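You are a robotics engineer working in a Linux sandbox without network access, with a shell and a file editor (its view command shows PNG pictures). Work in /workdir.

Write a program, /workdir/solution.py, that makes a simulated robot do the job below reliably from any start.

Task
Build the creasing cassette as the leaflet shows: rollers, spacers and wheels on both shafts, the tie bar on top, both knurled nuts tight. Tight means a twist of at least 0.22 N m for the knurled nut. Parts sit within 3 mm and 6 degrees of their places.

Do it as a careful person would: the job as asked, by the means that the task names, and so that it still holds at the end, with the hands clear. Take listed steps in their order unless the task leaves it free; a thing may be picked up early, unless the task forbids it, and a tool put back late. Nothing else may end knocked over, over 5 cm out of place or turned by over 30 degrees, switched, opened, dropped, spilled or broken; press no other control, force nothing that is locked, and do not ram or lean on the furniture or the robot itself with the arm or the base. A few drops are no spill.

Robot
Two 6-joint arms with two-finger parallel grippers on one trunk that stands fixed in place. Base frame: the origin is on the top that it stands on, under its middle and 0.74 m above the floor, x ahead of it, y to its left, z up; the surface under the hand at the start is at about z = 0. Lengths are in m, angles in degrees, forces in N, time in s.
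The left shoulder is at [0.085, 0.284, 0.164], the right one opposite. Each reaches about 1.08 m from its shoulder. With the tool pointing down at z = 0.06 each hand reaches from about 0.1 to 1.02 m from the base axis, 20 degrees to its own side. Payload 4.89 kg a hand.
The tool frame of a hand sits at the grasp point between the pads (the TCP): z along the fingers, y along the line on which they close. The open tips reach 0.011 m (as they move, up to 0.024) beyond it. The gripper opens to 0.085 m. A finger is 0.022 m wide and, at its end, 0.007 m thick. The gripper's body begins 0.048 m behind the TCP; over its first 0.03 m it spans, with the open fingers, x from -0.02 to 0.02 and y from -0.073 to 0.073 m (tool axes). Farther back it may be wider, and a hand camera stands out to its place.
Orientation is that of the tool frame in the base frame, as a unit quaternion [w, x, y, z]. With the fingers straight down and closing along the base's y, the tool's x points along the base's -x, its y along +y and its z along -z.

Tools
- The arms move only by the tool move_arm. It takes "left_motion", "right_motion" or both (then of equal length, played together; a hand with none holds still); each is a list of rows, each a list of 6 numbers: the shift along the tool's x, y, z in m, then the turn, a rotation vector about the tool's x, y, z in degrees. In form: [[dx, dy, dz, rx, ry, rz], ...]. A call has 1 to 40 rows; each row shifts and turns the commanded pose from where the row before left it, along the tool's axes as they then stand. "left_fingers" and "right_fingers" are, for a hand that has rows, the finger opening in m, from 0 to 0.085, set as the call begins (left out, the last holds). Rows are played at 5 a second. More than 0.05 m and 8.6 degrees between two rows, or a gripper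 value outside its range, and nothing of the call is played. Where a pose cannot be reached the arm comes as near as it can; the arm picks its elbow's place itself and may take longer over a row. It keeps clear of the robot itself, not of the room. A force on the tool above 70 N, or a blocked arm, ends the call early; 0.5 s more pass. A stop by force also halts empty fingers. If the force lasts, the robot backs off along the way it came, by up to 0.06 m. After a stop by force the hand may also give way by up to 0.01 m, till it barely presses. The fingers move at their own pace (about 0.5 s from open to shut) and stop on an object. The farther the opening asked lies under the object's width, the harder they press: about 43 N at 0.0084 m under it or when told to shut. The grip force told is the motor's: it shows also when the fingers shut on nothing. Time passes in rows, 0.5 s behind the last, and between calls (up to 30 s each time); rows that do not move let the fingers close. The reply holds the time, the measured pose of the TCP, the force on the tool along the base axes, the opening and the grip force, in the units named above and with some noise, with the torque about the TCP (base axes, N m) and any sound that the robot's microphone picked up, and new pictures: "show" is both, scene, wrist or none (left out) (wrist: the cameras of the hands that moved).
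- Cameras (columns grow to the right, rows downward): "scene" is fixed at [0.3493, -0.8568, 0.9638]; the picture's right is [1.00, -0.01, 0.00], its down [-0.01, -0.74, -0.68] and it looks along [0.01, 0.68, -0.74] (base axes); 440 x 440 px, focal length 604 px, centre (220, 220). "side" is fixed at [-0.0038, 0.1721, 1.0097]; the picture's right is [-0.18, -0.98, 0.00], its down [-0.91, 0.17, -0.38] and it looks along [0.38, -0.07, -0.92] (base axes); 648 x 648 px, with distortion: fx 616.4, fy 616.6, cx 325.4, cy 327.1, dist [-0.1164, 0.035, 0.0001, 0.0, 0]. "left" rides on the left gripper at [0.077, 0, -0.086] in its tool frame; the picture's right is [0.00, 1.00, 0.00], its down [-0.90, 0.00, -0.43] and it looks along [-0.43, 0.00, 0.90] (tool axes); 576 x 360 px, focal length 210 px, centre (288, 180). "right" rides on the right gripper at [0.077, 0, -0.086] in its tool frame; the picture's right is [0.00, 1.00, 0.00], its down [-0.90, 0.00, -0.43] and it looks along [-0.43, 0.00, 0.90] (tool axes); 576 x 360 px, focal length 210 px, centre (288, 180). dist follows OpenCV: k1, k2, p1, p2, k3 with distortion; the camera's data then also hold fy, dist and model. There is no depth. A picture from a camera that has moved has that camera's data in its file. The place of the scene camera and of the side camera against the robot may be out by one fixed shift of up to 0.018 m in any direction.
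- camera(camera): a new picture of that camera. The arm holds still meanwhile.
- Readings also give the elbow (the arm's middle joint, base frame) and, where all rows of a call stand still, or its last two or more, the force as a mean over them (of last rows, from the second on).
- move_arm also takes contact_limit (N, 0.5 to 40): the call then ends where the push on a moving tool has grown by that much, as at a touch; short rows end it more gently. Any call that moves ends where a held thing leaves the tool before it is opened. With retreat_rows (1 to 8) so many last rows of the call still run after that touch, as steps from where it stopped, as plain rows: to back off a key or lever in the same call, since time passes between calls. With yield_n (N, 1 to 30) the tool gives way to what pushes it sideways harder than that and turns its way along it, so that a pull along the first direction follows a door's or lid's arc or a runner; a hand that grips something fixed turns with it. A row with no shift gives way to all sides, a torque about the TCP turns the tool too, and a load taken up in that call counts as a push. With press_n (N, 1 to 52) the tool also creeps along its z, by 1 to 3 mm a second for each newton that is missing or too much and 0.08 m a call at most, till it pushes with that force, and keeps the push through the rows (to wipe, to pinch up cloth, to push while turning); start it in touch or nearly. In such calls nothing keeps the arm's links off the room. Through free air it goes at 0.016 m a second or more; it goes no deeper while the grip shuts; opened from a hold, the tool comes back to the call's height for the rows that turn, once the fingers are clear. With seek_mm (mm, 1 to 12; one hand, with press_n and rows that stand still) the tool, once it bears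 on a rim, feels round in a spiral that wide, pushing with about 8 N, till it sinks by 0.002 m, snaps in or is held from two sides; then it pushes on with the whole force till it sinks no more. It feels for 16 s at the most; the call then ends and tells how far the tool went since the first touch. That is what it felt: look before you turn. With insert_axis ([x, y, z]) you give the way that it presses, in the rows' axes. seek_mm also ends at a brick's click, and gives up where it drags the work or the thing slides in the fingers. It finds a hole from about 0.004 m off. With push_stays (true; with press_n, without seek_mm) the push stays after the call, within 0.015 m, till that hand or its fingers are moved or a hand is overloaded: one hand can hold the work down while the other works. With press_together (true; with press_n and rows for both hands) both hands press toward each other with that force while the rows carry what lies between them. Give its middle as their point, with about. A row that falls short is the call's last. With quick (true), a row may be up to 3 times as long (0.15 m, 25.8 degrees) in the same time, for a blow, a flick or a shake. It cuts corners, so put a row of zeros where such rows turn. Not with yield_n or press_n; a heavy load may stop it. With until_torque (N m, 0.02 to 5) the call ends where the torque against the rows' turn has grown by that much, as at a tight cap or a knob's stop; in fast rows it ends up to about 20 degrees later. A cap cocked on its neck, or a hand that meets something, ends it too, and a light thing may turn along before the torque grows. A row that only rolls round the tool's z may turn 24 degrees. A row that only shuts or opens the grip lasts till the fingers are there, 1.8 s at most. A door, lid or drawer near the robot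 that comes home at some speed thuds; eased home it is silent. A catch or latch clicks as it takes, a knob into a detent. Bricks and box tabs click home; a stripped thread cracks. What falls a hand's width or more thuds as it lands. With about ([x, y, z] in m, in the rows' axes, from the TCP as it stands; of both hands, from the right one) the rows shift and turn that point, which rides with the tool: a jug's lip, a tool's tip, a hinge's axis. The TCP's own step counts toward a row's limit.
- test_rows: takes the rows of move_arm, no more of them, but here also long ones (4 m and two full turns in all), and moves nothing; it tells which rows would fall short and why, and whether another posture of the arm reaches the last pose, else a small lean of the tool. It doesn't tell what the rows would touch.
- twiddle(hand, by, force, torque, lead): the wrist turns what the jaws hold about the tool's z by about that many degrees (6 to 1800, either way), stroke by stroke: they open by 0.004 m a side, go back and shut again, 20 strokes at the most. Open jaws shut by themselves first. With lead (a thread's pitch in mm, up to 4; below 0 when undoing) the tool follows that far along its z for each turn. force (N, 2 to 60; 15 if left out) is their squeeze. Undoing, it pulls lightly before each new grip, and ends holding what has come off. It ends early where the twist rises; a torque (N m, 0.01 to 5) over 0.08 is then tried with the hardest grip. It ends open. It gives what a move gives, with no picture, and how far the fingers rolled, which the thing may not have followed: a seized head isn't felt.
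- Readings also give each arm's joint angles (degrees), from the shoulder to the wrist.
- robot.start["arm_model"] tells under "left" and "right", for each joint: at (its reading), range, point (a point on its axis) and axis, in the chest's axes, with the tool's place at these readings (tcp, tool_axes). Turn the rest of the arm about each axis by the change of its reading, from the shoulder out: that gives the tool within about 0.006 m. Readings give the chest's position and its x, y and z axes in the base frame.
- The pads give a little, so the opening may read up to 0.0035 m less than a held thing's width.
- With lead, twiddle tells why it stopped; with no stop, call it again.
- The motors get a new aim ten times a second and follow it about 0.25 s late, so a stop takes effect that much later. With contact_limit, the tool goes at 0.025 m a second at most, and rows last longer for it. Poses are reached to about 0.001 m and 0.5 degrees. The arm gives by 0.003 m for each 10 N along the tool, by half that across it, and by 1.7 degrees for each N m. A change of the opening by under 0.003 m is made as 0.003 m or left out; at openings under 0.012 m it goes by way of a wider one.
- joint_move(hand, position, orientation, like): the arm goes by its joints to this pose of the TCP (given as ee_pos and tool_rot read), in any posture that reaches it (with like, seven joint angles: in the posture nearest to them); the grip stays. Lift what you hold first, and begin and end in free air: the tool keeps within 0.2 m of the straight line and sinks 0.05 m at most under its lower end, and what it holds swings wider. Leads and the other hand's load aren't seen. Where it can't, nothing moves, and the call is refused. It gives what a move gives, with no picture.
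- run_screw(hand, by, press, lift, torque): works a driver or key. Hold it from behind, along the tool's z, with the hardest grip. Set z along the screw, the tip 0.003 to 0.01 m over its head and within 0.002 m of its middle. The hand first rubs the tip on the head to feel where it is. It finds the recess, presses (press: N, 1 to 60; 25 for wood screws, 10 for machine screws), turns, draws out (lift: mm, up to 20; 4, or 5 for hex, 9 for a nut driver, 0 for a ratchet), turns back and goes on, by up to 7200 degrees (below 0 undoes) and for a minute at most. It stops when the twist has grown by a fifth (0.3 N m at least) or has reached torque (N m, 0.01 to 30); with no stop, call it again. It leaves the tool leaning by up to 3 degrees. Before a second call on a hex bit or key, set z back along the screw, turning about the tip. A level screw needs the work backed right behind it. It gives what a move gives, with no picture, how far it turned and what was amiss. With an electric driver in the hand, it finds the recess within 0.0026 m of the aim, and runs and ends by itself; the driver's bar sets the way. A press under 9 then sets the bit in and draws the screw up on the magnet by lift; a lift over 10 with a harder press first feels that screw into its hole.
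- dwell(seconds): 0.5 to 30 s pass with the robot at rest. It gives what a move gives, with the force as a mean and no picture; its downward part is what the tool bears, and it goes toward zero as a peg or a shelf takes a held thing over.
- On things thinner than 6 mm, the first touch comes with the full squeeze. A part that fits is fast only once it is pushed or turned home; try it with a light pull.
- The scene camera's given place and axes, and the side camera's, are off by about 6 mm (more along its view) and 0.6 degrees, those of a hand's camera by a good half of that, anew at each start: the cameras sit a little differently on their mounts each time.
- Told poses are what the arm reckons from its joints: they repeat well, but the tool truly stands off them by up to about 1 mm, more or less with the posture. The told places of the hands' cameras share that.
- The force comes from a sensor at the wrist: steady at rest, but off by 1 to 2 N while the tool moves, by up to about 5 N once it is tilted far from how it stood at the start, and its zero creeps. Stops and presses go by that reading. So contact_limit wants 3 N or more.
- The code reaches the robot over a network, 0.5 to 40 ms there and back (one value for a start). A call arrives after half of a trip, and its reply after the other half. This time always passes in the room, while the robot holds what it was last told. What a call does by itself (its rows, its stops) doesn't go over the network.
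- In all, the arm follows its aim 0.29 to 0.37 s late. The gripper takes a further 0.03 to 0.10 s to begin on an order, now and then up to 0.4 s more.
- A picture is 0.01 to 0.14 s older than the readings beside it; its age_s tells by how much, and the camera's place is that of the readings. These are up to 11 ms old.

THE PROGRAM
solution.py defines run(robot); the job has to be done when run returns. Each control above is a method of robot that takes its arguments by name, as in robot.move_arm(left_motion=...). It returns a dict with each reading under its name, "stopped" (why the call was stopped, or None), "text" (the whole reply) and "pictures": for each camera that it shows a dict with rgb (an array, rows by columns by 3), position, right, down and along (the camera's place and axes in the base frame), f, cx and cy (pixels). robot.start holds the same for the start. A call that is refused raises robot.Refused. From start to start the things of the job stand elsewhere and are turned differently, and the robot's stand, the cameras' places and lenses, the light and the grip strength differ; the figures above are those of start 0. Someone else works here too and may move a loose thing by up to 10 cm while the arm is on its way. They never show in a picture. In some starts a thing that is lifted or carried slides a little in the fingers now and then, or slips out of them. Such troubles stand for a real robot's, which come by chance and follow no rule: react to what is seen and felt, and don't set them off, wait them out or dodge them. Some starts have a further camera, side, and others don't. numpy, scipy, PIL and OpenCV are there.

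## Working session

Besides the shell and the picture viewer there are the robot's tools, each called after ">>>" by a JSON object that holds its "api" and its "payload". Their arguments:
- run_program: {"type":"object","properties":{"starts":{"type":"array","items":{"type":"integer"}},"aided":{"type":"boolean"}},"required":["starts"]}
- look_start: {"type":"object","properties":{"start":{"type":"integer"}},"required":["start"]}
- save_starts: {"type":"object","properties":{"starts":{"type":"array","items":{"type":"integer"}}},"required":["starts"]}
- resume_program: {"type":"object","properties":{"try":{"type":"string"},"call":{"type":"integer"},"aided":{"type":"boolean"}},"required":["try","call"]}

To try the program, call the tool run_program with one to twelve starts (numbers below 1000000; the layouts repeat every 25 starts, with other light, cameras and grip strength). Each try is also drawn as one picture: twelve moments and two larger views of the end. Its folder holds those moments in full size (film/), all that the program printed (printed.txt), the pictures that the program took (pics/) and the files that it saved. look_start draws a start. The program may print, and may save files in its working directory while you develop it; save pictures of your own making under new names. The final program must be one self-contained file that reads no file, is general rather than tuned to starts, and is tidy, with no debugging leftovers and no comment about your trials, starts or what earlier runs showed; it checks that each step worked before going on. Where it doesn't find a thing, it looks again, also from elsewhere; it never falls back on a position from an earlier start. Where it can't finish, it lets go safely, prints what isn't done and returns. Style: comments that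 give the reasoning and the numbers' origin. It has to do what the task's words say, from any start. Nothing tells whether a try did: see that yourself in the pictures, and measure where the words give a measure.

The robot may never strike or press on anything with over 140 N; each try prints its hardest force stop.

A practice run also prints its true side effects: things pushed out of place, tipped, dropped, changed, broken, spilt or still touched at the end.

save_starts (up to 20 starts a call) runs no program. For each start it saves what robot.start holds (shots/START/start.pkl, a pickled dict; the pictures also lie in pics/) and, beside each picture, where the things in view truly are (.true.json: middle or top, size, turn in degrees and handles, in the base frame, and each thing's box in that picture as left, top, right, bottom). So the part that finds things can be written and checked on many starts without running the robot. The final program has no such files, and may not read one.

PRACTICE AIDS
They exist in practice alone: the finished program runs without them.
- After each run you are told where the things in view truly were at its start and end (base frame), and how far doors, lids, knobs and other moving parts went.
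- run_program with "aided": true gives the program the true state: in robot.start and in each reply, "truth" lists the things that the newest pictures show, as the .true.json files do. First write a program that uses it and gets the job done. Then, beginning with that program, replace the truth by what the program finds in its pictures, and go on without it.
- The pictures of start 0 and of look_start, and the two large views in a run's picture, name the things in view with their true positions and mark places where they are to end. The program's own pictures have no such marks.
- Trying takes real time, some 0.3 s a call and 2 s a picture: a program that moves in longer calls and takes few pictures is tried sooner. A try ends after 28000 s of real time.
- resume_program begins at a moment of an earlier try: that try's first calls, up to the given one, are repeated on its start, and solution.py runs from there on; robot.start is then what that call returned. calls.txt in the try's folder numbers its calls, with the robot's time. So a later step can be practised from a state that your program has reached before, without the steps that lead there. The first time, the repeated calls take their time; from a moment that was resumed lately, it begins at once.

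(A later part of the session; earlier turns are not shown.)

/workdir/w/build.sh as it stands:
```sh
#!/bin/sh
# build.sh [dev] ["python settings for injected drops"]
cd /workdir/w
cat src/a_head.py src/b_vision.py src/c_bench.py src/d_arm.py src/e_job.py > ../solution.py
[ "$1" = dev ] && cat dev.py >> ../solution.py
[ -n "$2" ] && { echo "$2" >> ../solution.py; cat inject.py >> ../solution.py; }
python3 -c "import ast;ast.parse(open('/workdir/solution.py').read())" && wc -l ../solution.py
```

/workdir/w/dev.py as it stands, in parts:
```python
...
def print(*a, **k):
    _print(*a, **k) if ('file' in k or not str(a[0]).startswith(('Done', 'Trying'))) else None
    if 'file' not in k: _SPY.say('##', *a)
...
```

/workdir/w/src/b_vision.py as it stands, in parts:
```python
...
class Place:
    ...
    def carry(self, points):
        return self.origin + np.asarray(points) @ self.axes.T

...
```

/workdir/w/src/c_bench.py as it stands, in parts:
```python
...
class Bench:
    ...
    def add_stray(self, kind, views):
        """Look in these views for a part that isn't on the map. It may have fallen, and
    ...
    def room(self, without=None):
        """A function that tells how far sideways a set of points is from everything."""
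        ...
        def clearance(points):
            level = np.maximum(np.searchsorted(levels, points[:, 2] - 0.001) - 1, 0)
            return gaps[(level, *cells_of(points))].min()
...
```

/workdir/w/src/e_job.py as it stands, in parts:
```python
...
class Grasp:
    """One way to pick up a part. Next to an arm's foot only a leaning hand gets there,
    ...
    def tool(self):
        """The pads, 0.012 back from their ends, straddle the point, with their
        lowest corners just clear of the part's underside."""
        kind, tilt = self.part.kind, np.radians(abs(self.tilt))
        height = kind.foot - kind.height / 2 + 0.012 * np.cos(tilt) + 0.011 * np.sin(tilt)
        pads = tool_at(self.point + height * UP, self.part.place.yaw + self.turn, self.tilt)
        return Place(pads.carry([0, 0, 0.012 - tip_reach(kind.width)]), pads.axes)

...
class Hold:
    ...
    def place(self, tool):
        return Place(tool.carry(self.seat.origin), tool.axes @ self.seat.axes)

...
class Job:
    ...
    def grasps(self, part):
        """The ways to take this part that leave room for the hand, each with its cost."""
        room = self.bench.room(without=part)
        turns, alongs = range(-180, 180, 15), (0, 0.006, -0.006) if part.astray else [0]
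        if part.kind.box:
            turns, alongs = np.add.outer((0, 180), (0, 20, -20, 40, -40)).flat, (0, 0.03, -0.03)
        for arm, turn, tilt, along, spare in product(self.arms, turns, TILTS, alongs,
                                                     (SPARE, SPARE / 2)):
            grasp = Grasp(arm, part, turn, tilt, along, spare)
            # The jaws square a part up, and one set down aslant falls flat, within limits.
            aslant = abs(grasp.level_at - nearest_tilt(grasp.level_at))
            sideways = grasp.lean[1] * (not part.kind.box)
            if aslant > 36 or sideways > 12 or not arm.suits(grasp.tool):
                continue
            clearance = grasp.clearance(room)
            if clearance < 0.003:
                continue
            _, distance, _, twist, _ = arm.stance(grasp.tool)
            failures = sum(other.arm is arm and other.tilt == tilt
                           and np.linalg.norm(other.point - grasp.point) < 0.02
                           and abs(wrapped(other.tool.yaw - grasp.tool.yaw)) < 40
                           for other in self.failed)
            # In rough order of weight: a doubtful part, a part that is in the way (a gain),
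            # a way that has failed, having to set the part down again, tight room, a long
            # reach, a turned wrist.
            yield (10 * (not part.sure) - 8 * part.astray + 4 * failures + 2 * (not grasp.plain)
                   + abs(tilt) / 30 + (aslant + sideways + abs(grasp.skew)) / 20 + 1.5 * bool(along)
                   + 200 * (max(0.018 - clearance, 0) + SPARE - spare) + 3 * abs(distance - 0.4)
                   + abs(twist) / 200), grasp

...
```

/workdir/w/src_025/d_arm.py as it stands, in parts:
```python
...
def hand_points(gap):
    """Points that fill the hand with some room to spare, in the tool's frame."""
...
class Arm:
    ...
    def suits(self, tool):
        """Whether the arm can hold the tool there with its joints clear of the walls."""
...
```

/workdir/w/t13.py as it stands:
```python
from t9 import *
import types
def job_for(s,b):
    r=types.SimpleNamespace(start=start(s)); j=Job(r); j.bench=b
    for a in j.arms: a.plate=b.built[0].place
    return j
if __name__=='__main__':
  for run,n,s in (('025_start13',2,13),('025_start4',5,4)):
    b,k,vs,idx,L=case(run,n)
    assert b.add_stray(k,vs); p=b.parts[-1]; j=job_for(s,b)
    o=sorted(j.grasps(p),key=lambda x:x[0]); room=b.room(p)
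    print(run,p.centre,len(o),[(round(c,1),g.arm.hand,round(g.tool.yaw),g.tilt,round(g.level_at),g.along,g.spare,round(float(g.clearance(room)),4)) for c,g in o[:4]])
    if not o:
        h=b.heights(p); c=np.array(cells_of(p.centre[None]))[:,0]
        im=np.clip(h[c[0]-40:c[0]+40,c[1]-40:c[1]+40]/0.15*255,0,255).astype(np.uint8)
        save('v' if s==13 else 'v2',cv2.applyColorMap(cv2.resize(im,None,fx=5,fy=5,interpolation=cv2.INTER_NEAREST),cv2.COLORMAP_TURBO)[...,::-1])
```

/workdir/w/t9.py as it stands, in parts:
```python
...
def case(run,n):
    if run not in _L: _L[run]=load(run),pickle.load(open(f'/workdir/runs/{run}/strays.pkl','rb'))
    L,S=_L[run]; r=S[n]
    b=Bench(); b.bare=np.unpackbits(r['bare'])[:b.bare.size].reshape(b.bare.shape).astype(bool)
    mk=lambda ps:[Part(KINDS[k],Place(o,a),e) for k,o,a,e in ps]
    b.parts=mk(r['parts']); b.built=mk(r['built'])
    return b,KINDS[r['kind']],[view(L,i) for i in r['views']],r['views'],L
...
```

```bash
cd /workdir/w; cat > t10.py <<'E'
from t13 import *
b,k,vs,idx,L=case('025_start13',2); b.add_stray(k,vs); p=b.parts[-1]; j=job_for(13,b); room=b.room(p)
print(p.place.yaw,[(q.kind.name,q.centre) for q in b.parts if np.linalg.norm(q.centre-p.centre)<0.15])
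for yaw in (0,180):
  for tilt in (-25,-15,15,25):
    for along in (.006,-.006):
        g=Grasp(j.arms[0],p,yaw-p.place.yaw,tilt,along,.008)
        pts=g.tool.carry(hand_points(g.opening)); c=np.array([room(q[None]) for q in pts]); i=c.argmin()
        print(yaw,tilt,along,j.arms[0].suits(g.tool),j.arms[1].suits(g.tool),round(g.clearance(room),4),c[i],hand_points(g.opening)[i],pts[i])
E
python3 t10.py
```

```text
150.61941483639882 [('knurled nut', array([0.467 , 0.0652, 0.0075])), ('short spacer', array([0.3385, 0.0881, 0.0212]))]
0 -25 0.006 True True 0.0 0.0 [-0.011  -0.0191  0.0223] [0.359  0.069  0.0276]
0 -25 -0.006 True True 0.002 0.002 [-0.011   0.0191  0.0223] [0.347  0.1071 0.0276]
0 -15 0.006 True True 0.0 0.0 [-0.011  -0.0191  0.0223] [0.3579 0.069  0.0241]
0 -15 -0.006 True True 0.002 0.002 [-0.011   0.0191  0.0223] [0.3459 0.1071 0.0241]
0 15 0.006 True True 0.0 0.0 [-0.011  -0.0191  0.0223] [0.3523 0.069  0.0184]
0 15 -0.006 True True 0.0 0.0 [-0.015   0.0441 -0.0117] [0.353  0.1321 0.0502]
0 25 0.006 True True 0.0 0.0 [-0.011  -0.0191  0.0223] [0.3499 0.069  0.0183]
0 25 -0.006 True True 0.0 0.0 [-0.015  -0.0441 -0.0117] [0.3559 0.044  0.0474]
180 -25 0.006 True True 0.0 0.0 [ 0.015  -0.0441 -0.0117] [0.3559 0.1321 0.0474]
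180 -25 -0.006 True True 0.0 0.0 [ 0.011  -0.0191  0.0223] [0.3499 0.1071 0.0183]
180 -15 0.006 True True 0.0 0.0 [ 0.015  -0.0441 -0.0117] [0.353  0.1321 0.0502]
180 -15 -0.006 True True 0.0 0.0 [ 0.011  -0.0191  0.0223] [0.3523 0.1071 0.0184]
180 15 0.006 True True 0.0 0.0 [ 0.06  -0.045 -0.064] [0.3709 0.1331 0.1201]
180 15 -0.006 True True 0.0 0.0 [ 0.     -0.0191  0.0223] [0.3472 0.1071 0.0212]
180 25 0.006 True True 0.0 0.0 [ 0.08  -0.045 -0.064] [0.3731 0.1331 0.135 ]
180 25 -0.006 True True 0.0 0.0 [ 0.     -0.0191  0.0223] [0.349  0.1071 0.023 ]
```

```bash
cd /workdir/w; sed -i 's/(0, 0.006, -0.006) if part.astray/(0, 0.008, -0.008) if part.astray/' src/e_job.py; python3 t13.py; ./build.sh dev; python3 -m pyflakes ../solution.py 2>&1 | head; awk 'length>100' src/*.py | wc -l
```

```text
025_start13 [0.3385 0.0881 0.0212] 2 [(np.float64(0.7), 'left', 1, -15, -15, -0.008, 0.008, 0.004), (np.float64(1.2), 'right', 1, -15, -15, -0.008, 0.008, 0.004)]
025_start4 [0.3889 0.0856 0.0831] 0 []
1395 ../solution.py
python3.13: No module named pyflakes
3
```

>>> {"api": "run_program", "payload": {"starts": [25,31,32,37,38,39,41,43,45,47,48,49], "aided": false}}

```text
start 25: the program ran to its end; ended at 968 s after 332 calls; force stops 0; side effects: none; picture: runs/026_start25/film.png
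truly, at the start (base frame, m): rubber pull roller middle [0.427, -0.124, 0.009], turned -93.0 degrees; long spacer middle [0.236, 0.238, 0.013], turned -78.0 degrees; ribbed creasing wheel middle [0.545, -0.166, 0.008], turned -48.0 degrees; short spacer middle [0.466, 0.051, 0.007], turned 143.0 degrees; grooved creasing wheel middle [0.362, 0.41, 0.008], turned -9.0 degrees; rubber pull roller middle [0.278, 0.153, 0.009], turned -30.0 degrees; rubber pull roller middle [0.263, -0.073, 0.009], turned -46.0 degrees; long spacer middle [0.367, -0.223, 0.013], turned -97.0 degrees; grooved creasing wheel middle [0.183, -0.186, 0.008], turned 104.0 degrees; short spacer middle [0.325, 0.231, 0.007], turned 179.0 degrees; ribbed creasing wheel middle [0.229, 0.065, 0.008], turned 178.0 degrees; rubber pull roller middle [0.275, 0.421, 0.009], turned -24.0 degrees; tie bar middle [0.454, 0.357, 0.005], turned -124.0 degrees; knurled nut middle [0.138, 0.075, 0.008], turned -158.0 degrees; knurled nut middle [0.299, -0.265, 0.008], turned -113.0 degrees; chalk tub middle [0.63, 0.57, 0.038], turned -79.0 degrees
truly, at the end (base frame, m): rubber pull roller middle [0.375, 0.119, 0.115], turned -47.0 degrees; long spacer middle [0.375, 0.061, 0.047], turned -123.0 degrees; ribbed creasing wheel middle [0.375, 0.061, 0.098], turned -17.0 degrees; short spacer middle [0.375, 0.061, 0.083], turned -135.0 degrees; grooved creasing wheel middle [0.375, 0.061, 0.068], turned -106.0 degrees; rubber pull roller middle [0.375, 0.062, 0.025], turned -76.0 degrees; rubber pull roller middle [0.375, 0.119, 0.025], turned -15.0 degrees; long spacer middle [0.375, 0.119, 0.047], turned -49.0 degrees; grooved creasing wheel middle [0.375, 0.119, 0.098], turned 122.0 degrees; short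 spacer middle [0.375, 0.119, 0.083], turned 116.0 degrees; ribbed creasing wheel middle [0.375, 0.118, 0.068], turned 149.0 degrees; rubber pull roller middle [0.375, 0.062, 0.115], turned -114.0 degrees; tie bar middle [0.376, 0.091, 0.13], turned 90.0 degrees; knurled nut middle [0.375, 0.119, 0.143], turned 179.0 degrees; knurled nut middle [0.375, 0.062, 0.143], turned -62.0 degrees; wax tin middle [0.49, -0.43, 0.028], turned -88.0 degrees
calls 332 pics 64 real 1018

start 31: the program ran to its end; ended at 1816 s after 824 calls; force stops 0; side effects: none; picture: runs/026_start31/film.png
truly, at the start (base frame, m): rubber pull roller middle [0.39, -0.204, 0.009], turned -51.0 degrees; long spacer middle [0.295, 0.212, 0.013], turned -85.0 degrees; ribbed creasing wheel middle [0.293, -0.188, 0.008], turned -179.0 degrees; short spacer middle [0.484, 0.058, 0.007], turned 96.0 degrees; grooved creasing wheel middle [0.272, -0.046, 0.008], turned -30.0 degrees; rubber pull roller middle [0.213, 0.298, 0.009], turned 137.0 degrees; rubber pull roller middle [0.179, 0.097, 0.009], turned 34.0 degrees; long spacer middle [0.1, 0.107, 0.013], turned -157.0 degrees; grooved creasing wheel middle [0.432, -0.043, 0.008], turned 95.0 degrees; short spacer middle [0.401, 0.236, 0.007], turned -58.0 degrees; ribbed creasing wheel middle [0.272, 0.422, 0.008], turned -127.0 degrees; rubber pull roller middle [0.444, 0.44, 0.009], turned 21.0 degrees; tie bar middle [0.427, 0.344, 0.005], turned -136.0 degrees; knurled nut middle [0.573, -0.164, 0.008], turned 178.0 degrees; knurled nut middle [0.453, -0.282, 0.008], turned -13.0 degrees; chalk tub middle [0.63, 0.57, 0.038], turned -79.0 degrees
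truly, at the end (base frame, m): rubber pull roller middle [0.375, 0.118, 0.025], turned 7.0 degrees; long spacer middle [0.375, 0.118, 0.047], turned -137.0 degrees; ribbed creasing wheel middle [0.375, 0.118, 0.068], turned -130.0 degrees; short spacer middle [0.375, 0.061, 0.083], turned -168.0 degrees; grooved creasing wheel middle [0.375, 0.062, 0.068], turned 0.0 degrees; rubber pull roller middle [0.375, 0.061, 0.115], turned 92.0 degrees; rubber pull roller middle [0.375, 0.119, 0.115], turned 21.0 degrees; long spacer middle [0.375, 0.062, 0.047], turned -169.0 degrees; grooved creasing wheel middle [0.375, 0.118, 0.098], turned -168.0 degrees; short spacer middle [0.375, 0.118, 0.083], turned -130.0 degrees; ribbed creasing wheel middle [0.375, 0.061, 0.098], turned 135.0 degrees; rubber pull roller middle [0.375, 0.061, 0.025], turned -40.0 degrees; tie bar middle [0.376, 0.089, 0.13], turned 90.0 degrees; knurled nut middle [0.375, 0.061, 0.143], turned -172.0 degrees; knurled nut middle [0.375, 0.118, 0.143], turned 52.0 degrees; grease tin middle [0.35, -0.43, 0.028], turned -100.0 degrees
Stopped, as a step failed again and again. Not done: left nut tight, right nut tight
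calls 824 pics 65 real 1756

start 32: the program ran to its end; ended at 1135 s after 433 calls; force stops 0; side effects: none; picture: runs/026_start32/film.png
truly, at the start (base frame, m): rubber pull roller middle [0.257, -0.214, 0.009], turned 131.0 degrees; long spacer middle [0.426, 0.486, 0.013], turned 157.0 degrees; ribbed creasing wheel middle [0.164, -0.14, 0.008], turned 1.0 degrees; short spacer middle [0.501, -0.169, 0.007], turned 154.0 degrees; grooved creasing wheel middle [0.46, 0.378, 0.008], turned -8.0 degrees; rubber pull roller middle [0.241, 0.093, 0.009], turned 92.0 degrees; rubber pull roller middle [0.434, -0.286, 0.009], turned 59.0 degrees; long spacer middle [0.466, 0.218, 0.013], turned -62.0 degrees; grooved creasing wheel middle [0.418, -0.123, 0.008], turned -31.0 degrees; short spacer middle [0.331, 0.311, 0.007], turned 31.0 degrees; ribbed creasing wheel middle [0.343, 0.436, 0.008], turned 85.0 degrees; rubber pull roller middle [0.214, 0.342, 0.009], turned -125.0 degrees; tie bar middle [0.165, 0.19, 0.005], turned 162.0 degrees; knurled nut middle [0.188, -0.076, 0.008], turned -130.0 degrees; knurled nut middle [0.302, -0.105, 0.008], turned 57.0 degrees; leaflet middle [0.624, 0.09, 0.133], turned -90.0 degrees
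truly, at the end (base frame, m): rubber pull roller middle [0.375, 0.118, 0.115], turned 164.0 degrees; long spacer middle [0.375, 0.119, 0.047], turned 40.0 degrees; ribbed creasing wheel middle [0.375, 0.061, 0.098], turned 166.0 degrees; short spacer middle [0.375, 0.118, 0.083], turned -122.0 degrees; grooved creasing wheel middle [0.375, 0.061, 0.068], turned -101.0 degrees; rubber pull roller middle [0.375, 0.061, 0.025], turned 62.0 degrees; rubber pull roller middle [0.375, 0.119, 0.025], turned 136.0 degrees; long spacer middle [0.375, 0.062, 0.047], turned -131.0 degrees; grooved creasing wheel middle [0.375, 0.119, 0.098], turned 57.0 degrees; short spacer middle [0.375, 0.062, 0.083], turned -44.0 degrees; ribbed creasing wheel middle [0.375, 0.118, 0.068], turned 11.0 degrees; rubber pull roller middle [0.375, 0.061, 0.115], turned 175.0 degrees; tie bar middle [0.375, 0.091, 0.13], turned 89.0 degrees; knurled nut middle [0.375, 0.061, 0.143], turned -126.0 degrees; knurled nut middle [0.375, 0.118, 0.143], turned 88.0 degrees; wax tin middle [0.49, -0.43, 0.028], turned -89.0 degrees
calls 433 pics 87 real 1139

start 37: the program ran to its end; ended at 1334 s after 541 calls; force stops 0; side effects: none; picture: runs/026_start37/film.png
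truly, at the start (base frame, m): rubber pull roller middle [0.387, -0.204, 0.009], turned 99.0 degrees; long spacer middle [0.425, 0.3, 0.013], turned -1.0 degrees; ribbed creasing wheel middle [0.329, -0.066, 0.008], turned -137.0 degrees; short spacer middle [0.464, 0.15, 0.007], turned -49.0 degrees; grooved creasing wheel middle [0.235, 0.444, 0.008], turned 158.0 degrees; rubber pull roller middle [0.184, 0.298, 0.009], turned 140.0 degrees; rubber pull roller middle [0.154, 0.063, 0.009], turned 129.0 degrees; long spacer middle [0.453, 0.229, 0.013], turned 121.0 degrees; grooved creasing wheel middle [0.18, -0.203, 0.008], turned 129.0 degrees; short spacer middle [0.467, 0.356, 0.007], turned 84.0 degrees; ribbed creasing wheel middle [0.276, 0.107, 0.008], turned 174.0 degrees; rubber pull roller middle [0.227, 0.203, 0.009], turned 86.0 degrees; tie bar middle [0.344, 0.279, 0.005], turned 50.0 degrees; knurled nut middle [0.476, 0.076, 0.008], turned 163.0 degrees; knurled nut middle [0.364, -0.326, 0.008], turned -42.0 degrees; leaflet middle [0.625, 0.113, 0.133], turned -89.0 degrees
truly, at the end (base frame, m): rubber pull roller middle [0.375, 0.118, 0.025], turned 160.0 degrees; long spacer middle [0.375, 0.119, 0.047], turned -71.0 degrees; ribbed creasing wheel middle [0.375, 0.118, 0.068], turned -106.0 degrees; short spacer middle [0.375, 0.061, 0.083], turned 13.0 degrees; grooved creasing wheel middle [0.375, 0.118, 0.098], turned 51.0 degrees; rubber pull roller middle [0.375, 0.062, 0.115], turned 98.0 degrees; rubber pull roller middle [0.375, 0.062, 0.025], turned 112.0 degrees; long spacer middle [0.375, 0.061, 0.047], turned -172.0 degrees; grooved creasing wheel middle [0.375, 0.062, 0.068], turned 162.0 degrees; short spacer middle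 [0.375, 0.118, 0.083], turned 11.0 degrees; ribbed creasing wheel middle [0.375, 0.062, 0.098], turned 108.0 degrees; rubber pull roller middle [0.375, 0.119, 0.115], turned 41.0 degrees; tie bar middle [0.376, 0.09, 0.13], turned -90.0 degrees; knurled nut middle [0.375, 0.061, 0.143], turned -121.0 degrees; knurled nut middle [0.375, 0.118, 0.143], turned 16.0 degrees; grease tin middle [0.35, -0.43, 0.028], turned -100.0 degrees
calls 541 pics 115 real 1287

start 38: the program ran to its end; ended at 1023 s after 367 calls; force stops 0; side effects: none; picture: runs/026_start38/film.png
truly, at the start (base frame, m): rubber pull roller middle [0.38, -0.061, 0.009], turned -90.0 degrees; long spacer middle [0.257, 0.255, 0.013], turned 65.0 degrees; ribbed creasing wheel middle [0.414, -0.281, 0.008], turned 97.0 degrees; short spacer middle [0.262, -0.223, 0.007], turned 12.0 degrees; grooved creasing wheel middle [0.404, 0.352, 0.008], turned 8.0 degrees; rubber pull roller middle [0.285, 0.136, 0.009], turned 9.0 degrees; rubber pull roller middle [0.269, 0.026, 0.009], turned 143.0 degrees; long spacer middle [0.515, -0.196, 0.013], turned -82.0 degrees; grooved creasing wheel middle [0.267, -0.076, 0.008], turned -82.0 degrees; short spacer middle [0.334, 0.228, 0.007], turned 135.0 degrees; ribbed creasing wheel middle [0.153, 0.019, 0.008], turned 88.0 degrees; rubber pull roller middle [0.574, 0.342, 0.009], turned -167.0 degrees; tie bar middle [0.422, 0.256, 0.005], turned -37.0 degrees; knurled nut middle [0.197, 0.166, 0.008], turned -113.0 degrees; knurled nut middle [0.467, 0.066, 0.008], turned 3.0 degrees; leaflet middle [0.627, 0.07, 0.133], turned -90.0 degrees
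truly, at the end (base frame, m): rubber pull roller middle [0.375, 0.118, 0.115], turned -60.0 degrees; long spacer middle [0.375, 0.061, 0.047], turned 10.0 degrees; ribbed creasing wheel middle [0.375, 0.062, 0.098], turned 169.0 degrees; short spacer middle [0.375, 0.061, 0.083], turned 46.0 degrees; grooved creasing wheel middle [0.375, 0.118, 0.098], turned -106.0 degrees; rubber pull roller middle [0.375, 0.061, 0.025], turned -48.0 degrees; rubber pull roller middle [0.375, 0.118, 0.025], turned 111.0 degrees; long spacer middle [0.375, 0.118, 0.047], turned -17.0 degrees; grooved creasing wheel middle [0.375, 0.061, 0.068], turned -50.0 degrees; short spacer middle [0.375, 0.119, 0.083], turned 67.0 degrees; ribbed creasing wheel middle [0.375, 0.118, 0.068], turned 113.0 degrees; rubber pull roller middle [0.375, 0.062, 0.115], turned 163.0 degrees; tie bar middle [0.375, 0.091, 0.13], turned -90.0 degrees; knurled nut middle [0.375, 0.118, 0.143], turned -155.0 degrees; knurled nut middle [0.375, 0.061, 0.143], turned 83.0 degrees; grease tin middle [0.35, -0.43, 0.028], turned -100.0 degrees
calls 367 pics 70 real 1063

start 39: the program ran to its end; ended at 1195 s after 443 calls; force stops 1, the hardest at 70 N; side effects: none; picture: runs/026_start39/film.png
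truly, at the start (base frame, m): rubber pull roller middle [0.139, -0.243, 0.009], turned -98.0 degrees; long spacer middle [0.319, 0.464, 0.013], turned -142.0 degrees; ribbed creasing wheel middle [0.362, -0.252, 0.008], turned 101.0 degrees; short spacer middle [0.302, 0.215, 0.007], turned -48.0 degrees; grooved creasing wheel middle [0.045, 0.255, 0.008], turned 106.0 degrees; rubber pull roller middle [0.237, 0.353, 0.009], turned 175.0 degrees; rubber pull roller middle [0.574, -0.226, 0.009], turned 122.0 degrees; long spacer middle [0.295, -0.057, 0.013], turned -68.0 degrees; grooved creasing wheel middle [0.141, 0.068, 0.008], turned -134.0 degrees; short spacer middle [0.527, 0.433, 0.007], turned -48.0 degrees; ribbed creasing wheel middle [0.467, 0.055, 0.008], turned 165.0 degrees; rubber pull roller middle [0.412, 0.259, 0.009], turned 171.0 degrees; tie bar middle [0.198, 0.184, 0.005], turned 63.0 degrees; knurled nut middle [0.219, -0.116, 0.008], turned 140.0 degrees; knurled nut middle [0.24, 0.087, 0.008], turned 98.0 degrees; leaflet middle [0.632, 0.068, 0.133], turned -90.0 degrees
truly, at the end (base frame, m): rubber pull roller middle [0.375, 0.119, 0.115], turned -69.0 degrees; long spacer middle [0.375, 0.062, 0.047], turned 103.0 degrees; ribbed creasing wheel middle [0.375, 0.119, 0.068], turned 166.0 degrees; short spacer middle [0.375, 0.062, 0.083], turned -73.0 degrees; grooved creasing wheel middle [0.375, 0.119, 0.098], turned 104.0 degrees; rubber pull roller middle [0.375, 0.061, 0.115], turned 104.0 degrees; rubber pull roller middle [0.375, 0.062, 0.025], turned 145.0 degrees; long spacer middle [0.375, 0.118, 0.047], turned -50.0 degrees; grooved creasing wheel middle [0.375, 0.061, 0.068], turned -150.0 degrees; short spacer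 middle [0.375, 0.119, 0.083], turned -136.0 degrees; ribbed creasing wheel middle [0.375, 0.062, 0.098], turned -106.0 degrees; rubber pull roller middle [0.375, 0.118, 0.025], turned 107.0 degrees; tie bar middle [0.375, 0.091, 0.13], turned 91.0 degrees; knurled nut middle [0.375, 0.062, 0.143], turned 158.0 degrees; knurled nut middle [0.375, 0.119, 0.143], turned 57.0 degrees; wax tin middle [0.49, -0.43, 0.028], turned -88.0 degrees
calls 443 pics 88 real 1227

start 41: the program ran to its end; ended at 1140 s after 416 calls; force stops 0; side effects: none; picture: runs/026_start41/film.png
truly, at the start (base frame, m): rubber pull roller middle [0.33, -0.033, 0.009], turned 177.0 degrees; long spacer middle [0.283, 0.326, 0.013], turned -3.0 degrees; ribbed creasing wheel middle [0.41, -0.228, 0.008], turned -124.0 degrees; short spacer middle [0.483, -0.163, 0.007], turned -163.0 degrees; grooved creasing wheel middle [0.288, 0.257, 0.008], turned -3.0 degrees; rubber pull roller middle [0.469, 0.049, 0.009], turned 102.0 degrees; rubber pull roller middle [0.232, 0.011, 0.009], turned -124.0 degrees; long spacer middle [0.377, -0.354, 0.013], turned 83.0 degrees; grooved creasing wheel middle [0.123, -0.078, 0.008], turned 109.0 degrees; short spacer middle [0.416, 0.412, 0.007], turned 92.0 degrees; ribbed creasing wheel middle [0.202, 0.274, 0.008], turned -175.0 degrees; rubber pull roller middle [0.245, 0.391, 0.009], turned 108.0 degrees; tie bar middle [0.474, 0.157, 0.005], turned 119.0 degrees; knurled nut middle [0.249, -0.38, 0.008], turned -23.0 degrees; knurled nut middle [0.268, -0.17, 0.008], turned 90.0 degrees; chalk tub middle [0.63, 0.57, 0.038], turned -79.0 degrees
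truly, at the end (base frame, m): rubber pull roller middle [0.375, 0.061, 0.025], turned -155.0 degrees; long spacer middle [0.375, 0.061, 0.047], turned -109.0 degrees; ribbed creasing wheel middle [0.375, 0.118, 0.068], turned -66.0 degrees; short spacer middle [0.375, 0.062, 0.083], turned -105.0 degrees; grooved creasing wheel middle [0.375, 0.119, 0.098], turned -64.0 degrees; rubber pull roller middle [0.375, 0.061, 0.115], turned -148.0 degrees; rubber pull roller middle [0.375, 0.118, 0.025], turned -155.0 degrees; long spacer middle [0.375, 0.118, 0.047], turned 136.0 degrees; grooved creasing wheel middle [0.375, 0.061, 0.068], turned 132.0 degrees; short spacer middle [0.375, 0.119, 0.083], turned 1.0 degrees; ribbed creasing wheel middle [0.375, 0.061, 0.098], turned 137.0 degrees; rubber pull roller middle [0.375, 0.119, 0.115], turned 33.0 degrees; tie bar middle [0.375, 0.091, 0.13], turned -89.0 degrees; knurled nut middle [0.375, 0.061, 0.143], turned 41.0 degrees; knurled nut middle [0.375, 0.118, 0.143], turned 122.0 degrees; grease tin middle [0.35, -0.43, 0.028], turned -100.0 degrees
calls 416 pics 78 real 1154

start 43: the program ran to its end; ended at 1057 s after 406 calls; force stops 0; side effects: none; picture: runs/026_start43/film.png
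truly, at the start (base frame, m): rubber pull roller middle [0.463, -0.236, 0.009], turned -177.0 degrees; long spacer middle [0.169, 0.218, 0.013], turned -118.0 degrees; ribbed creasing wheel middle [0.363, -0.316, 0.008], turned -11.0 degrees; short spacer middle [0.226, 0.049, 0.007], turned -146.0 degrees; grooved creasing wheel middle [0.27, 0.13, 0.008], turned 21.0 degrees; rubber pull roller middle [0.371, 0.502, 0.009], turned 52.0 degrees; rubber pull roller middle [0.191, -0.262, 0.009], turned -105.0 degrees; long spacer middle [0.362, -0.199, 0.013], turned 31.0 degrees; grooved creasing wheel middle [0.124, -0.032, 0.008], turned -85.0 degrees; short spacer middle [0.408, 0.38, 0.007], turned -101.0 degrees; ribbed creasing wheel middle [0.562, 0.407, 0.008], turned -51.0 degrees; rubber pull roller middle [0.333, 0.277, 0.009], turned 19.0 degrees; tie bar middle [0.417, 0.255, 0.005], turned -81.0 degrees; knurled nut middle [0.208, -0.12, 0.008], turned 47.0 degrees; knurled nut middle [0.304, -0.056, 0.008], turned -31.0 degrees; leaflet middle [0.624, 0.09, 0.133], turned -90.0 degrees
truly, at the end (base frame, m): rubber pull roller middle [0.375, 0.119, 0.025], turned -115.0 degrees; long spacer middle [0.375, 0.061, 0.047], turned -137.0 degrees; ribbed creasing wheel middle [0.375, 0.119, 0.068], turned 44.0 degrees; short spacer middle [0.375, 0.119, 0.083], turned -174.0 degrees; grooved creasing wheel middle [0.375, 0.119, 0.098], turned -41.0 degrees; rubber pull roller middle [0.375, 0.119, 0.115], turned -84.0 degrees; rubber pull roller middle [0.375, 0.062, 0.115], turned -60.0 degrees; long spacer middle [0.375, 0.119, 0.047], turned 91.0 degrees; grooved creasing wheel middle [0.375, 0.062, 0.068], turned -81.0 degrees; short spacer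 middle [0.375, 0.061, 0.083], turned 135.0 degrees; ribbed creasing wheel middle [0.375, 0.061, 0.098], turned -141.0 degrees; rubber pull roller middle [0.375, 0.061, 0.025], turned -45.0 degrees; tie bar middle [0.374, 0.091, 0.13], turned -90.0 degrees; knurled nut middle [0.375, 0.061, 0.143], turned 65.0 degrees; knurled nut middle [0.375, 0.118, 0.143], turned -13.0 degrees; grease tin middle [0.35, -0.43, 0.028], turned -100.0 degrees
calls 406 pics 81 real 1038

start 45: the program ran to its end; ended at 1149 s after 420 calls; force stops 0; side effects: none; picture: runs/026_start45/film.png
truly, at the start (base frame, m): rubber pull roller middle [0.298, -0.028, 0.009], turned 2.0 degrees; long spacer middle [0.289, 0.091, 0.013], turned 28.0 degrees; ribbed creasing wheel middle [0.455, -0.012, 0.008], turned 128.0 degrees; short spacer middle [0.213, 0.042, 0.007], turned -30.0 degrees; grooved creasing wheel middle [0.19, 0.474, 0.008], turned -137.0 degrees; rubber pull roller middle [0.191, 0.132, 0.009], turned 26.0 degrees; rubber pull roller middle [0.343, -0.156, 0.009], turned 30.0 degrees; long spacer middle [0.295, 0.318, 0.013], turned 87.0 degrees; grooved creasing wheel middle [0.224, -0.233, 0.008], turned -158.0 degrees; short spacer middle [0.484, 0.242, 0.007], turned -107.0 degrees; ribbed creasing wheel middle [0.353, 0.248, 0.008], turned 11.0 degrees; rubber pull roller middle [0.049, 0.254, 0.009], turned -48.0 degrees; tie bar middle [0.427, 0.454, 0.005], turned -50.0 degrees; knurled nut middle [0.302, 0.146, 0.008], turned -24.0 degrees; knurled nut middle [0.454, -0.097, 0.008], turned 86.0 degrees; leaflet middle [0.624, 0.09, 0.133], turned -90.0 degrees
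truly, at the end (base frame, m): rubber pull roller middle [0.375, 0.061, 0.025], turned 39.0 degrees; long spacer middle [0.375, 0.119, 0.047], turned -44.0 degrees; ribbed creasing wheel middle [0.375, 0.062, 0.098], turned 81.0 degrees; short spacer middle [0.375, 0.119, 0.083], turned -46.0 degrees; grooved creasing wheel middle [0.375, 0.119, 0.098], turned 118.0 degrees; rubber pull roller middle [0.375, 0.119, 0.115], turned -5.0 degrees; rubber pull roller middle [0.375, 0.118, 0.025], turned 74.0 degrees; long spacer middle [0.375, 0.062, 0.047], turned 75.0 degrees; grooved creasing wheel middle [0.375, 0.061, 0.068], turned -103.0 degrees; short spacer middle [0.375, 0.062, 0.083], turned -159.0 degrees; ribbed creasing wheel middle [0.375, 0.118, 0.068], turned -45.0 degrees; rubber pull roller middle [0.375, 0.062, 0.115], turned -47.0 degrees; tie bar middle [0.376, 0.09, 0.13], turned -90.0 degrees; knurled nut middle [0.375, 0.061, 0.143], turned -140.0 degrees; knurled nut middle [0.375, 0.118, 0.143], turned 121.0 degrees; grease tin middle [0.35, -0.43, 0.028], turned -100.0 degrees
calls 420 pics 81 real 1173

start 47: the program ran to its end; ended at 1088 s after 364 calls; force stops 0; side effects: none; picture: runs/026_start47/film.png
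truly, at the start (base frame, m): rubber pull roller middle [0.248, -0.221, 0.009], turned 143.0 degrees; long spacer middle [0.289, 0.281, 0.013], turned -116.0 degrees; ribbed creasing wheel middle [0.332, -0.26, 0.008], turned 172.0 degrees; short spacer middle [0.283, -0.084, 0.007], turned -74.0 degrees; grooved creasing wheel middle [0.244, 0.148, 0.008], turned 98.0 degrees; rubber pull roller middle [0.599, 0.392, 0.009], turned -90.0 degrees; rubber pull roller middle [0.375, -0.099, 0.009], turned 52.0 degrees; long spacer middle [0.158, 0.258, 0.013], turned 19.0 degrees; grooved creasing wheel middle [0.145, -0.112, 0.008], turned -150.0 degrees; short spacer middle [0.293, 0.472, 0.007], turned 90.0 degrees; ribbed creasing wheel middle [0.157, 0.023, 0.008], turned -85.0 degrees; rubber pull roller middle [0.348, 0.402, 0.009], turned -65.0 degrees; tie bar middle [0.409, 0.233, 0.005], turned -32.0 degrees; knurled nut middle [0.29, 0.081, 0.008], turned -113.0 degrees; knurled nut middle [0.298, -0.144, 0.008], turned 2.0 degrees; leaflet middle [0.623, 0.108, 0.133], turned -89.0 degrees
truly, at the end (base frame, m): rubber pull roller middle [0.375, 0.118, 0.115], turned -173.0 degrees; long spacer middle [0.375, 0.118, 0.047], turned -103.0 degrees; ribbed creasing wheel middle [0.375, 0.062, 0.098], turned -131.0 degrees; short spacer middle [0.375, 0.118, 0.083], turned -45.0 degrees; grooved creasing wheel middle [0.375, 0.062, 0.068], turned 74.0 degrees; rubber pull roller middle [0.375, 0.061, 0.115], turned -121.0 degrees; rubber pull roller middle [0.375, 0.118, 0.025], turned 100.0 degrees; long spacer middle [0.375, 0.061, 0.047], turned -17.0 degrees; grooved creasing wheel middle [0.375, 0.118, 0.098], turned -136.0 degrees; short spacer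 middle [0.375, 0.062, 0.083], turned -16.0 degrees; ribbed creasing wheel middle [0.375, 0.118, 0.068], turned -104.0 degrees; rubber pull roller middle [0.375, 0.061, 0.025], turned -160.0 degrees; tie bar middle [0.375, 0.091, 0.13], turned -90.0 degrees; knurled nut middle [0.375, 0.061, 0.143], turned 146.0 degrees; knurled nut middle [0.375, 0.118, 0.143], turned 31.0 degrees; wax tin middle [0.49, -0.43, 0.028], turned -89.0 degrees
calls 364 pics 71 real 1127

start 48: the program ran to its end; ended at 965 s after 336 calls; force stops 0; side effects: none; picture: runs/026_start48/film.png
truly, at the start (base frame, m): rubber pull roller middle [0.166, -0.109, 0.009], turned 56.0 degrees; long spacer middle [0.241, 0.547, 0.013], turned -177.0 degrees; ribbed creasing wheel middle [0.471, 0.069, 0.008], turned -176.0 degrees; short spacer middle [0.362, -0.178, 0.007], turned 135.0 degrees; grooved creasing wheel middle [0.325, 0.416, 0.008], turned 3.0 degrees; rubber pull roller middle [0.201, 0.207, 0.009], turned 11.0 degrees; rubber pull roller middle [0.314, -0.319, 0.009], turned 60.0 degrees; long spacer middle [0.296, -0.197, 0.013], turned -11.0 degrees; grooved creasing wheel middle [0.43, -0.046, 0.008], turned -171.0 degrees; short spacer middle [0.417, 0.212, 0.007], turned -95.0 degrees; ribbed creasing wheel middle [0.295, 0.305, 0.008], turned -166.0 degrees; rubber pull roller middle [0.29, 0.161, 0.009], turned -7.0 degrees; tie bar middle [0.179, 0.107, 0.005], turned -56.0 degrees; knurled nut middle [0.474, 0.138, 0.008], turned -3.0 degrees; knurled nut middle [0.452, -0.229, 0.008], turned -166.0 degrees; leaflet middle [0.625, 0.084, 0.133], turned -92.0 degrees
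truly, at the end (base frame, m): rubber pull roller middle [0.375, 0.061, 0.025], turned 74.0 degrees; long spacer middle [0.375, 0.061, 0.047], turned 73.0 degrees; ribbed creasing wheel middle [0.375, 0.062, 0.098], turned -86.0 degrees; short spacer middle [0.375, 0.119, 0.083], turned 179.0 degrees; grooved creasing wheel middle [0.375, 0.119, 0.098], turned -89.0 degrees; rubber pull roller middle [0.375, 0.062, 0.115], turned -19.0 degrees; rubber pull roller middle [0.375, 0.119, 0.115], turned 134.0 degrees; long spacer middle [0.375, 0.118, 0.047], turned 35.0 degrees; grooved creasing wheel middle [0.375, 0.062, 0.068], turned -129.0 degrees; short spacer middle [0.375, 0.062, 0.083], turned -97.0 degrees; ribbed creasing wheel middle [0.375, 0.119, 0.068], turned 135.0 degrees; rubber pull roller middle [0.375, 0.118, 0.025], turned -47.0 degrees; tie bar middle [0.376, 0.091, 0.13], turned -90.0 degrees; knurled nut middle [0.375, 0.061, 0.143], turned 61.0 degrees; knurled nut middle [0.375, 0.118, 0.143], turned -119.0 degrees; grease tin middle [0.35, -0.43, 0.028], turned -100.0 degrees
calls 336 pics 64 real 999

start 49: the program ran to its end; ended at 1071 s after 363 calls; force stops 0; side effects: none; picture: runs/026_start49/film.png
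truly, at the start (base frame, m): rubber pull roller middle [0.212, -0.211, 0.009], turned -93.0 degrees; long spacer middle [0.31, 0.424, 0.013], turned 171.0 degrees; ribbed creasing wheel middle [0.346, -0.153, 0.008], turned 112.0 degrees; short spacer middle [0.443, -0.185, 0.007], turned -67.0 degrees; grooved creasing wheel middle [0.357, 0.341, 0.008], turned 96.0 degrees; rubber pull roller middle [0.447, 0.376, 0.009], turned 13.0 degrees; rubber pull roller middle [0.472, 0.094, 0.009], turned 141.0 degrees; long spacer middle [0.444, -0.329, 0.013], turned 79.0 degrees; grooved creasing wheel middle [0.268, 0.03, 0.008], turned 118.0 degrees; short spacer middle [0.209, 0.348, 0.007], turned -88.0 degrees; ribbed creasing wheel middle [0.214, 0.23, 0.008], turned 88.0 degrees; rubber pull roller middle [0.25, 0.12, 0.009], turned -34.0 degrees; tie bar middle [0.453, 0.242, 0.005], turned 55.0 degrees; knurled nut middle [0.442, -0.238, 0.008], turned 164.0 degrees; knurled nut middle [0.421, -0.063, 0.008], turned -141.0 degrees; leaflet middle [0.624, 0.09, 0.133], turned -90.0 degrees
truly, at the end (base frame, m): rubber pull roller middle [0.375, 0.119, 0.115], turned -63.0 degrees; long spacer middle [0.375, 0.062, 0.047], turned 69.0 degrees; ribbed creasing wheel middle [0.375, 0.118, 0.068], turned 160.0 degrees; short spacer middle [0.375, 0.118, 0.083], turned -38.0 degrees; grooved creasing wheel middle [0.375, 0.118, 0.098], turned 20.0 degrees; rubber pull roller middle [0.375, 0.118, 0.025], turned -73.0 degrees; rubber pull roller middle [0.375, 0.061, 0.115], turned -129.0 degrees; long spacer middle [0.375, 0.119, 0.047], turned 90.0 degrees; grooved creasing wheel middle [0.375, 0.061, 0.068], turned 105.0 degrees; short spacer middle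 [0.375, 0.061, 0.083], turned -148.0 degrees; ribbed creasing wheel middle [0.375, 0.062, 0.098], turned 43.0 degrees; rubber pull roller middle [0.375, 0.061, 0.025], turned -66.0 degrees; tie bar middle [0.375, 0.091, 0.13], turned -90.0 degrees; knurled nut middle [0.375, 0.118, 0.143], turned -152.0 degrees; knurled nut middle [0.375, 0.061, 0.143], turned -110.0 degrees; wax tin middle [0.49, -0.43, 0.028], turned -89.0 degrees
calls 363 pics 68 real 1086
```

```bash
cd /workdir; for s in 25 31 32 37 38 39 41 43 45 47 48 49; do echo "== $s: $(grep -E '^## Trying' runs/026_start$s/trace.txt | cut -c18-90 | sort | uniq -c | tr '\n' ';')"; grep -E "tighten" runs/026_start$s/trace.txt | grep -E "\[5, 0.5\]" | head -14 | sed -E 's/.* T ([-0-9.]+) gap ([0-9.]+) ([0-9.]+) (stopped in row [0-9])?.*/\1@\3\4/; s/stopped in row /S/' | tr '\n' ' '; echo; done
```

```text
== 25: 
0.43@30.9 0.44@30.7 0.42@30.6 0.44@30.9 0.37@30.5 0.39@30.8 
== 31:      10 the nut doesn't come tight;
0.22@22.3 0.18@21.4 0.22@20.3 0.14@22.0 0.2@20.7 0.17@21.0 0.21@21.1 0.2@21.7 0.21@21.9 0.17@21.6 0.15@21.9 0.17@22.2 0.18@22.2 0.21@21.8 
== 32:       1 stopped in row 15 (right hand): the held thing left the tool; the command;      1 stopped in row 4 (right hand): the held thing left the tool; the commande;      1 stopped in row 5 (right hand): the held thing left the tool; the commande;
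0.47@36.5 -0.07@36.6S4 -0.07@37.1S4 -0.17@37.0S3 -0.1@36.6S3 -0.1@35.6S3 
== 37:       1 stopped in row 4 (right hand): the held thing left the tool; the commande;      1 the long spacer can't be seen in its place;
-0.27@44.0S5 -0.14@43.4S5 -0.32@42.9S4 -0.5@43.2S3 -0.13@43.7S4 -0.28@42.8S3 
== 38:       1 stopped in row 4 (right hand): the held thing left the tool; the commande;
0.29@32.4 0.22@32.6 0.23@33.2 -0.09@32.8S4 0.26@32.2 -0.07@32.9S3 0.14@33.1 0.15@32.3 0.13@30.5 -0.08@31.3S3 -0.08@32.3S3 
== 39:       1 stopped in row 4 (left hand): the held thing left the tool; the commanded;      1 stopped in row 5 (left hand): the held thing left the tool; the commanded;      1 the short spacer wasn't caught by the jaws;
0.43@34.2 0.38@34.0 0.34@34.9 0.32@35.0 0.32@34.8 0.32@35.2 
== 41:       1 stopped in row 10 (left hand): the held thing left the tool; the commande;      1 stopped in row 6 (left hand): the held thing left the tool; the commanded;
0.39@31.7 -0.13@31.4S3 0.38@31.8 -0.13@31.2S5 -0.13@32.0S5 0.25@31.2 
== 43:       1 stopped in row 12 (left hand): the held thing left the tool; the commande;      1 stopped in row 4 (right hand): the held thing left the tool; the commande;      1 stopped in row 5 (left hand): the held thing left the tool; the commanded;
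-0.1@38.1S4 -0.04@37.6S4 -0.1@37.9S4 0.43@37.8 0.41@37.3 -0.04@37.6S3 
== 45:       1 the knurled nut isn't where it was;      1 the knurled nut or something else was in the fingers' way;      1 the long spacer wasn't caught by the jaws;
-0.09@31.9S5 0.41@31.6 -0.16@31.6S3 0.28@31.6 -0.09@31.7S5 0.3@32.0 
== 47:       1 the long spacer wasn't caught by the jaws;
-0.24@42.2S5 -0.02@42.9S3 -0.03@42.5S3 -0.24@42.6S4 -0.02@42.5S4 0.35@42.4 
== 48: 
-0.03@41.0S5 -0.02@40.5S3 -0.03@41.3S3 -0.14@41.1S3 -0.02@40.4S3 -0.03@39.8S3 
== 49:       1 the long spacer wasn't caught by the jaws;
-0.23@40.9S3 -0.35@40.4S3 -0.22@40.7S3 -0.11@40.0S5 -0.24@40.8S3 -0.15@40.7S5 
```

```bash
cd /workdir; grep -n -E "twiddle|feel_on" runs/026_start31/trace.txt | tail -12 | cut -c1-260; grep -E "tighten" runs/026_start31/trace.txt | head -14 | cut -c1-200; echo; grep -n -i -B12 -A8 -E "70|over" runs/026_start39/trace.txt | grep -n -B8 -A6 -E "force on the tool (was|rose|above|went)|above 70|overload" | cut -c1-260 | head -40
```

```text
329:275 add/lay_on/feel_on [3, 8.0, 4] t 584.9 [0.376, 0.0886, 0.1504] F [-0.3, 0.4, -1.6] T -0.01 gap 0.0301 20.6 stopped in row 3 (left hand): it sank and bears again, or is held from two sides 
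330:   >> feel_on left tie bar on plate [-0.0009 -0.0009  0.1246]
347:289 add/screw_on/feel_on [3, 8.0, 3] t 618.1 [0.3748, 0.1181, 0.1688] F [2.0, 1.3, 1.5] T -0.07 gap 0.0288 20.9 stopped in row 3 (right hand): it sank and bears again, or is held from two sides 
348:   >> feel_on right knurled nut on plate [ 0.0289 -0.0003  0.1406]
349:290 add/screw_on/twiddle ['right', 1800.0, 1.5, 0.15] t 681.8 [0.3747, 0.1179, 0.1648] F [-0.1, 0.2, 0.3] T -0.05 gap 0.0435 0.0  ['fingers rolled: 1090.0']
351:292 add/screw_on/twiddle ['right', 734.7615, 1.5, 0.15] t 741.5 [0.3749, 0.1187, 0.1617] F [0.6, 1.0, 1.4] T -0.05 gap 0.0424 0.0  ['fingers rolled: 735.0']
353:294 add/screw_on/twiddle ['right', 360.0, 1.5, 0.15] t 769.8 [0.3749, 0.1182, 0.1612] F [1.2, 0.4, 1.8] T -0.04 gap 0.0424 0.0 the twist at the wrist rose to the torque asked for ['fingers rolled: 295.0']
368:306 add/screw_on/feel_on [3, 8.0, 3] t 795.5 [0.3748, 0.0618, 0.1705] F [0.5, 1.1, 1.0] T -0.05 gap 0.028 20.0 stopped in row 3 (right hand): it sank and bears again, or is held from two sides 
369:   >> feel_on right knurled nut on plate [-0.0281 -0.0002  0.1422]
370:307 add/screw_on/twiddle ['right', 1800.0, 1.5, 0.15] t 859.7 [0.3749, 0.061, 0.1666] F [1.2, 0.7, 0.5] T -0.01 gap 0.0424 0.1  ['fingers rolled: 1100.0']
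372:309 add/screw_on/twiddle ['right', 1106.6439, 1.5, 0.15] t 921.0 [0.3747, 0.0613, 0.163] F [0.3, 0.8, 1.3] T -0.02 gap 0.0424 0.0  ['fingers rolled: 900.0']
374:311 add/screw_on/twiddle ['right', 360.0, 1.5, 0.15] t 946.2 [0.3748, 0.0614, 0.1612] F [1.0, 0.3, 1.1] T -0.04 gap 0.0424 0.1 the twist at the wrist rose to the torque asked for ['fingers rolled: 129.0']
314 tighten/travel/move [22, 0.0445] t 953.0 [0.3746, 0.1179, 0.1872] F [0.5, 0.6, 1.5] T -0.01 gap 0.0451 0.2  
315 tighten/move [2, 8.0] t 954.8 [0.3746, 0.1181, 0.1628] F [0.3, 1.2, 1.0] T -0.02 gap 0.0451 0.1  
316 tighten/set_fingers [3, 0.0] t 956.3 [0.3752, 0.1178, 0.1629] F [1.0, 0.7, 3.7] T 0.04 gap 0.028 21.9  
317 tighten [5, 0.5] t 958.3 [0.3751, 0.1181, 0.1622] F [0.7, 2.4, 1.7] T 0.22 gap 0.028 22.3  
318 tighten/set_fingers [3, 0.0445] t 959.7 [0.3751, 0.1182, 0.1622] F [0.4, 0.7, 2.1] T -0.02 gap 0.0445 0.0  
319 tighten/move [6, 8.0] t 961.6 [0.3744, 0.1173, 0.1633] F [1.8, 0.8, 1.1] T -0.03 gap 0.0445 0.1  
320 tighten/set_fingers [3, 0.0] t 963.0 [0.3752, 0.1175, 0.1637] F [2.5, 1.0, 3.9] T -0.1 gap 0.0288 21.7  
321 tighten [5, 0.5] t 965.0 [0.3745, 0.1172, 0.163] F [-0.6, -0.9, 1.6] T 0.18 gap 0.028 21.4  
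322 tighten/set_fingers [3, 0.0445] t 966.4 [0.3744, 0.1172, 0.163] F [-0.1, 0.3, 0.8] T -0.04 gap 0.0445 0.0  
323 tighten/move [6, 8.0] t 968.3 [0.3751, 0.1179, 0.1626] F [1.1, 1.1, 1.2] T -0.02 gap 0.0445 0.1  
324 tighten/set_fingers [3, 0.0] t 969.7 [0.3753, 0.1179, 0.1629] F [0.8, 0.6, 3.4] T -0.05 gap 0.0288 21.8  
325 tighten [5, 0.5] t 971.7 [0.3752, 0.1183, 0.1622] F [1.3, 1.1, 1.6] T 0.22 gap 0.028 20.3  
326 tighten/set_fingers [3, 0.0445] t 973.2 [0.3751, 0.1183, 0.1622] F [0.8, 0.6, 1.8] T -0.02 gap 0.0445 0.1  
327 tighten/move [6, 8.0] t 975.0 [0.3743, 0.1177, 0.1626] F [0.5, 1.0, 1.4] T -0.03 gap 0.0445 0.1  
```

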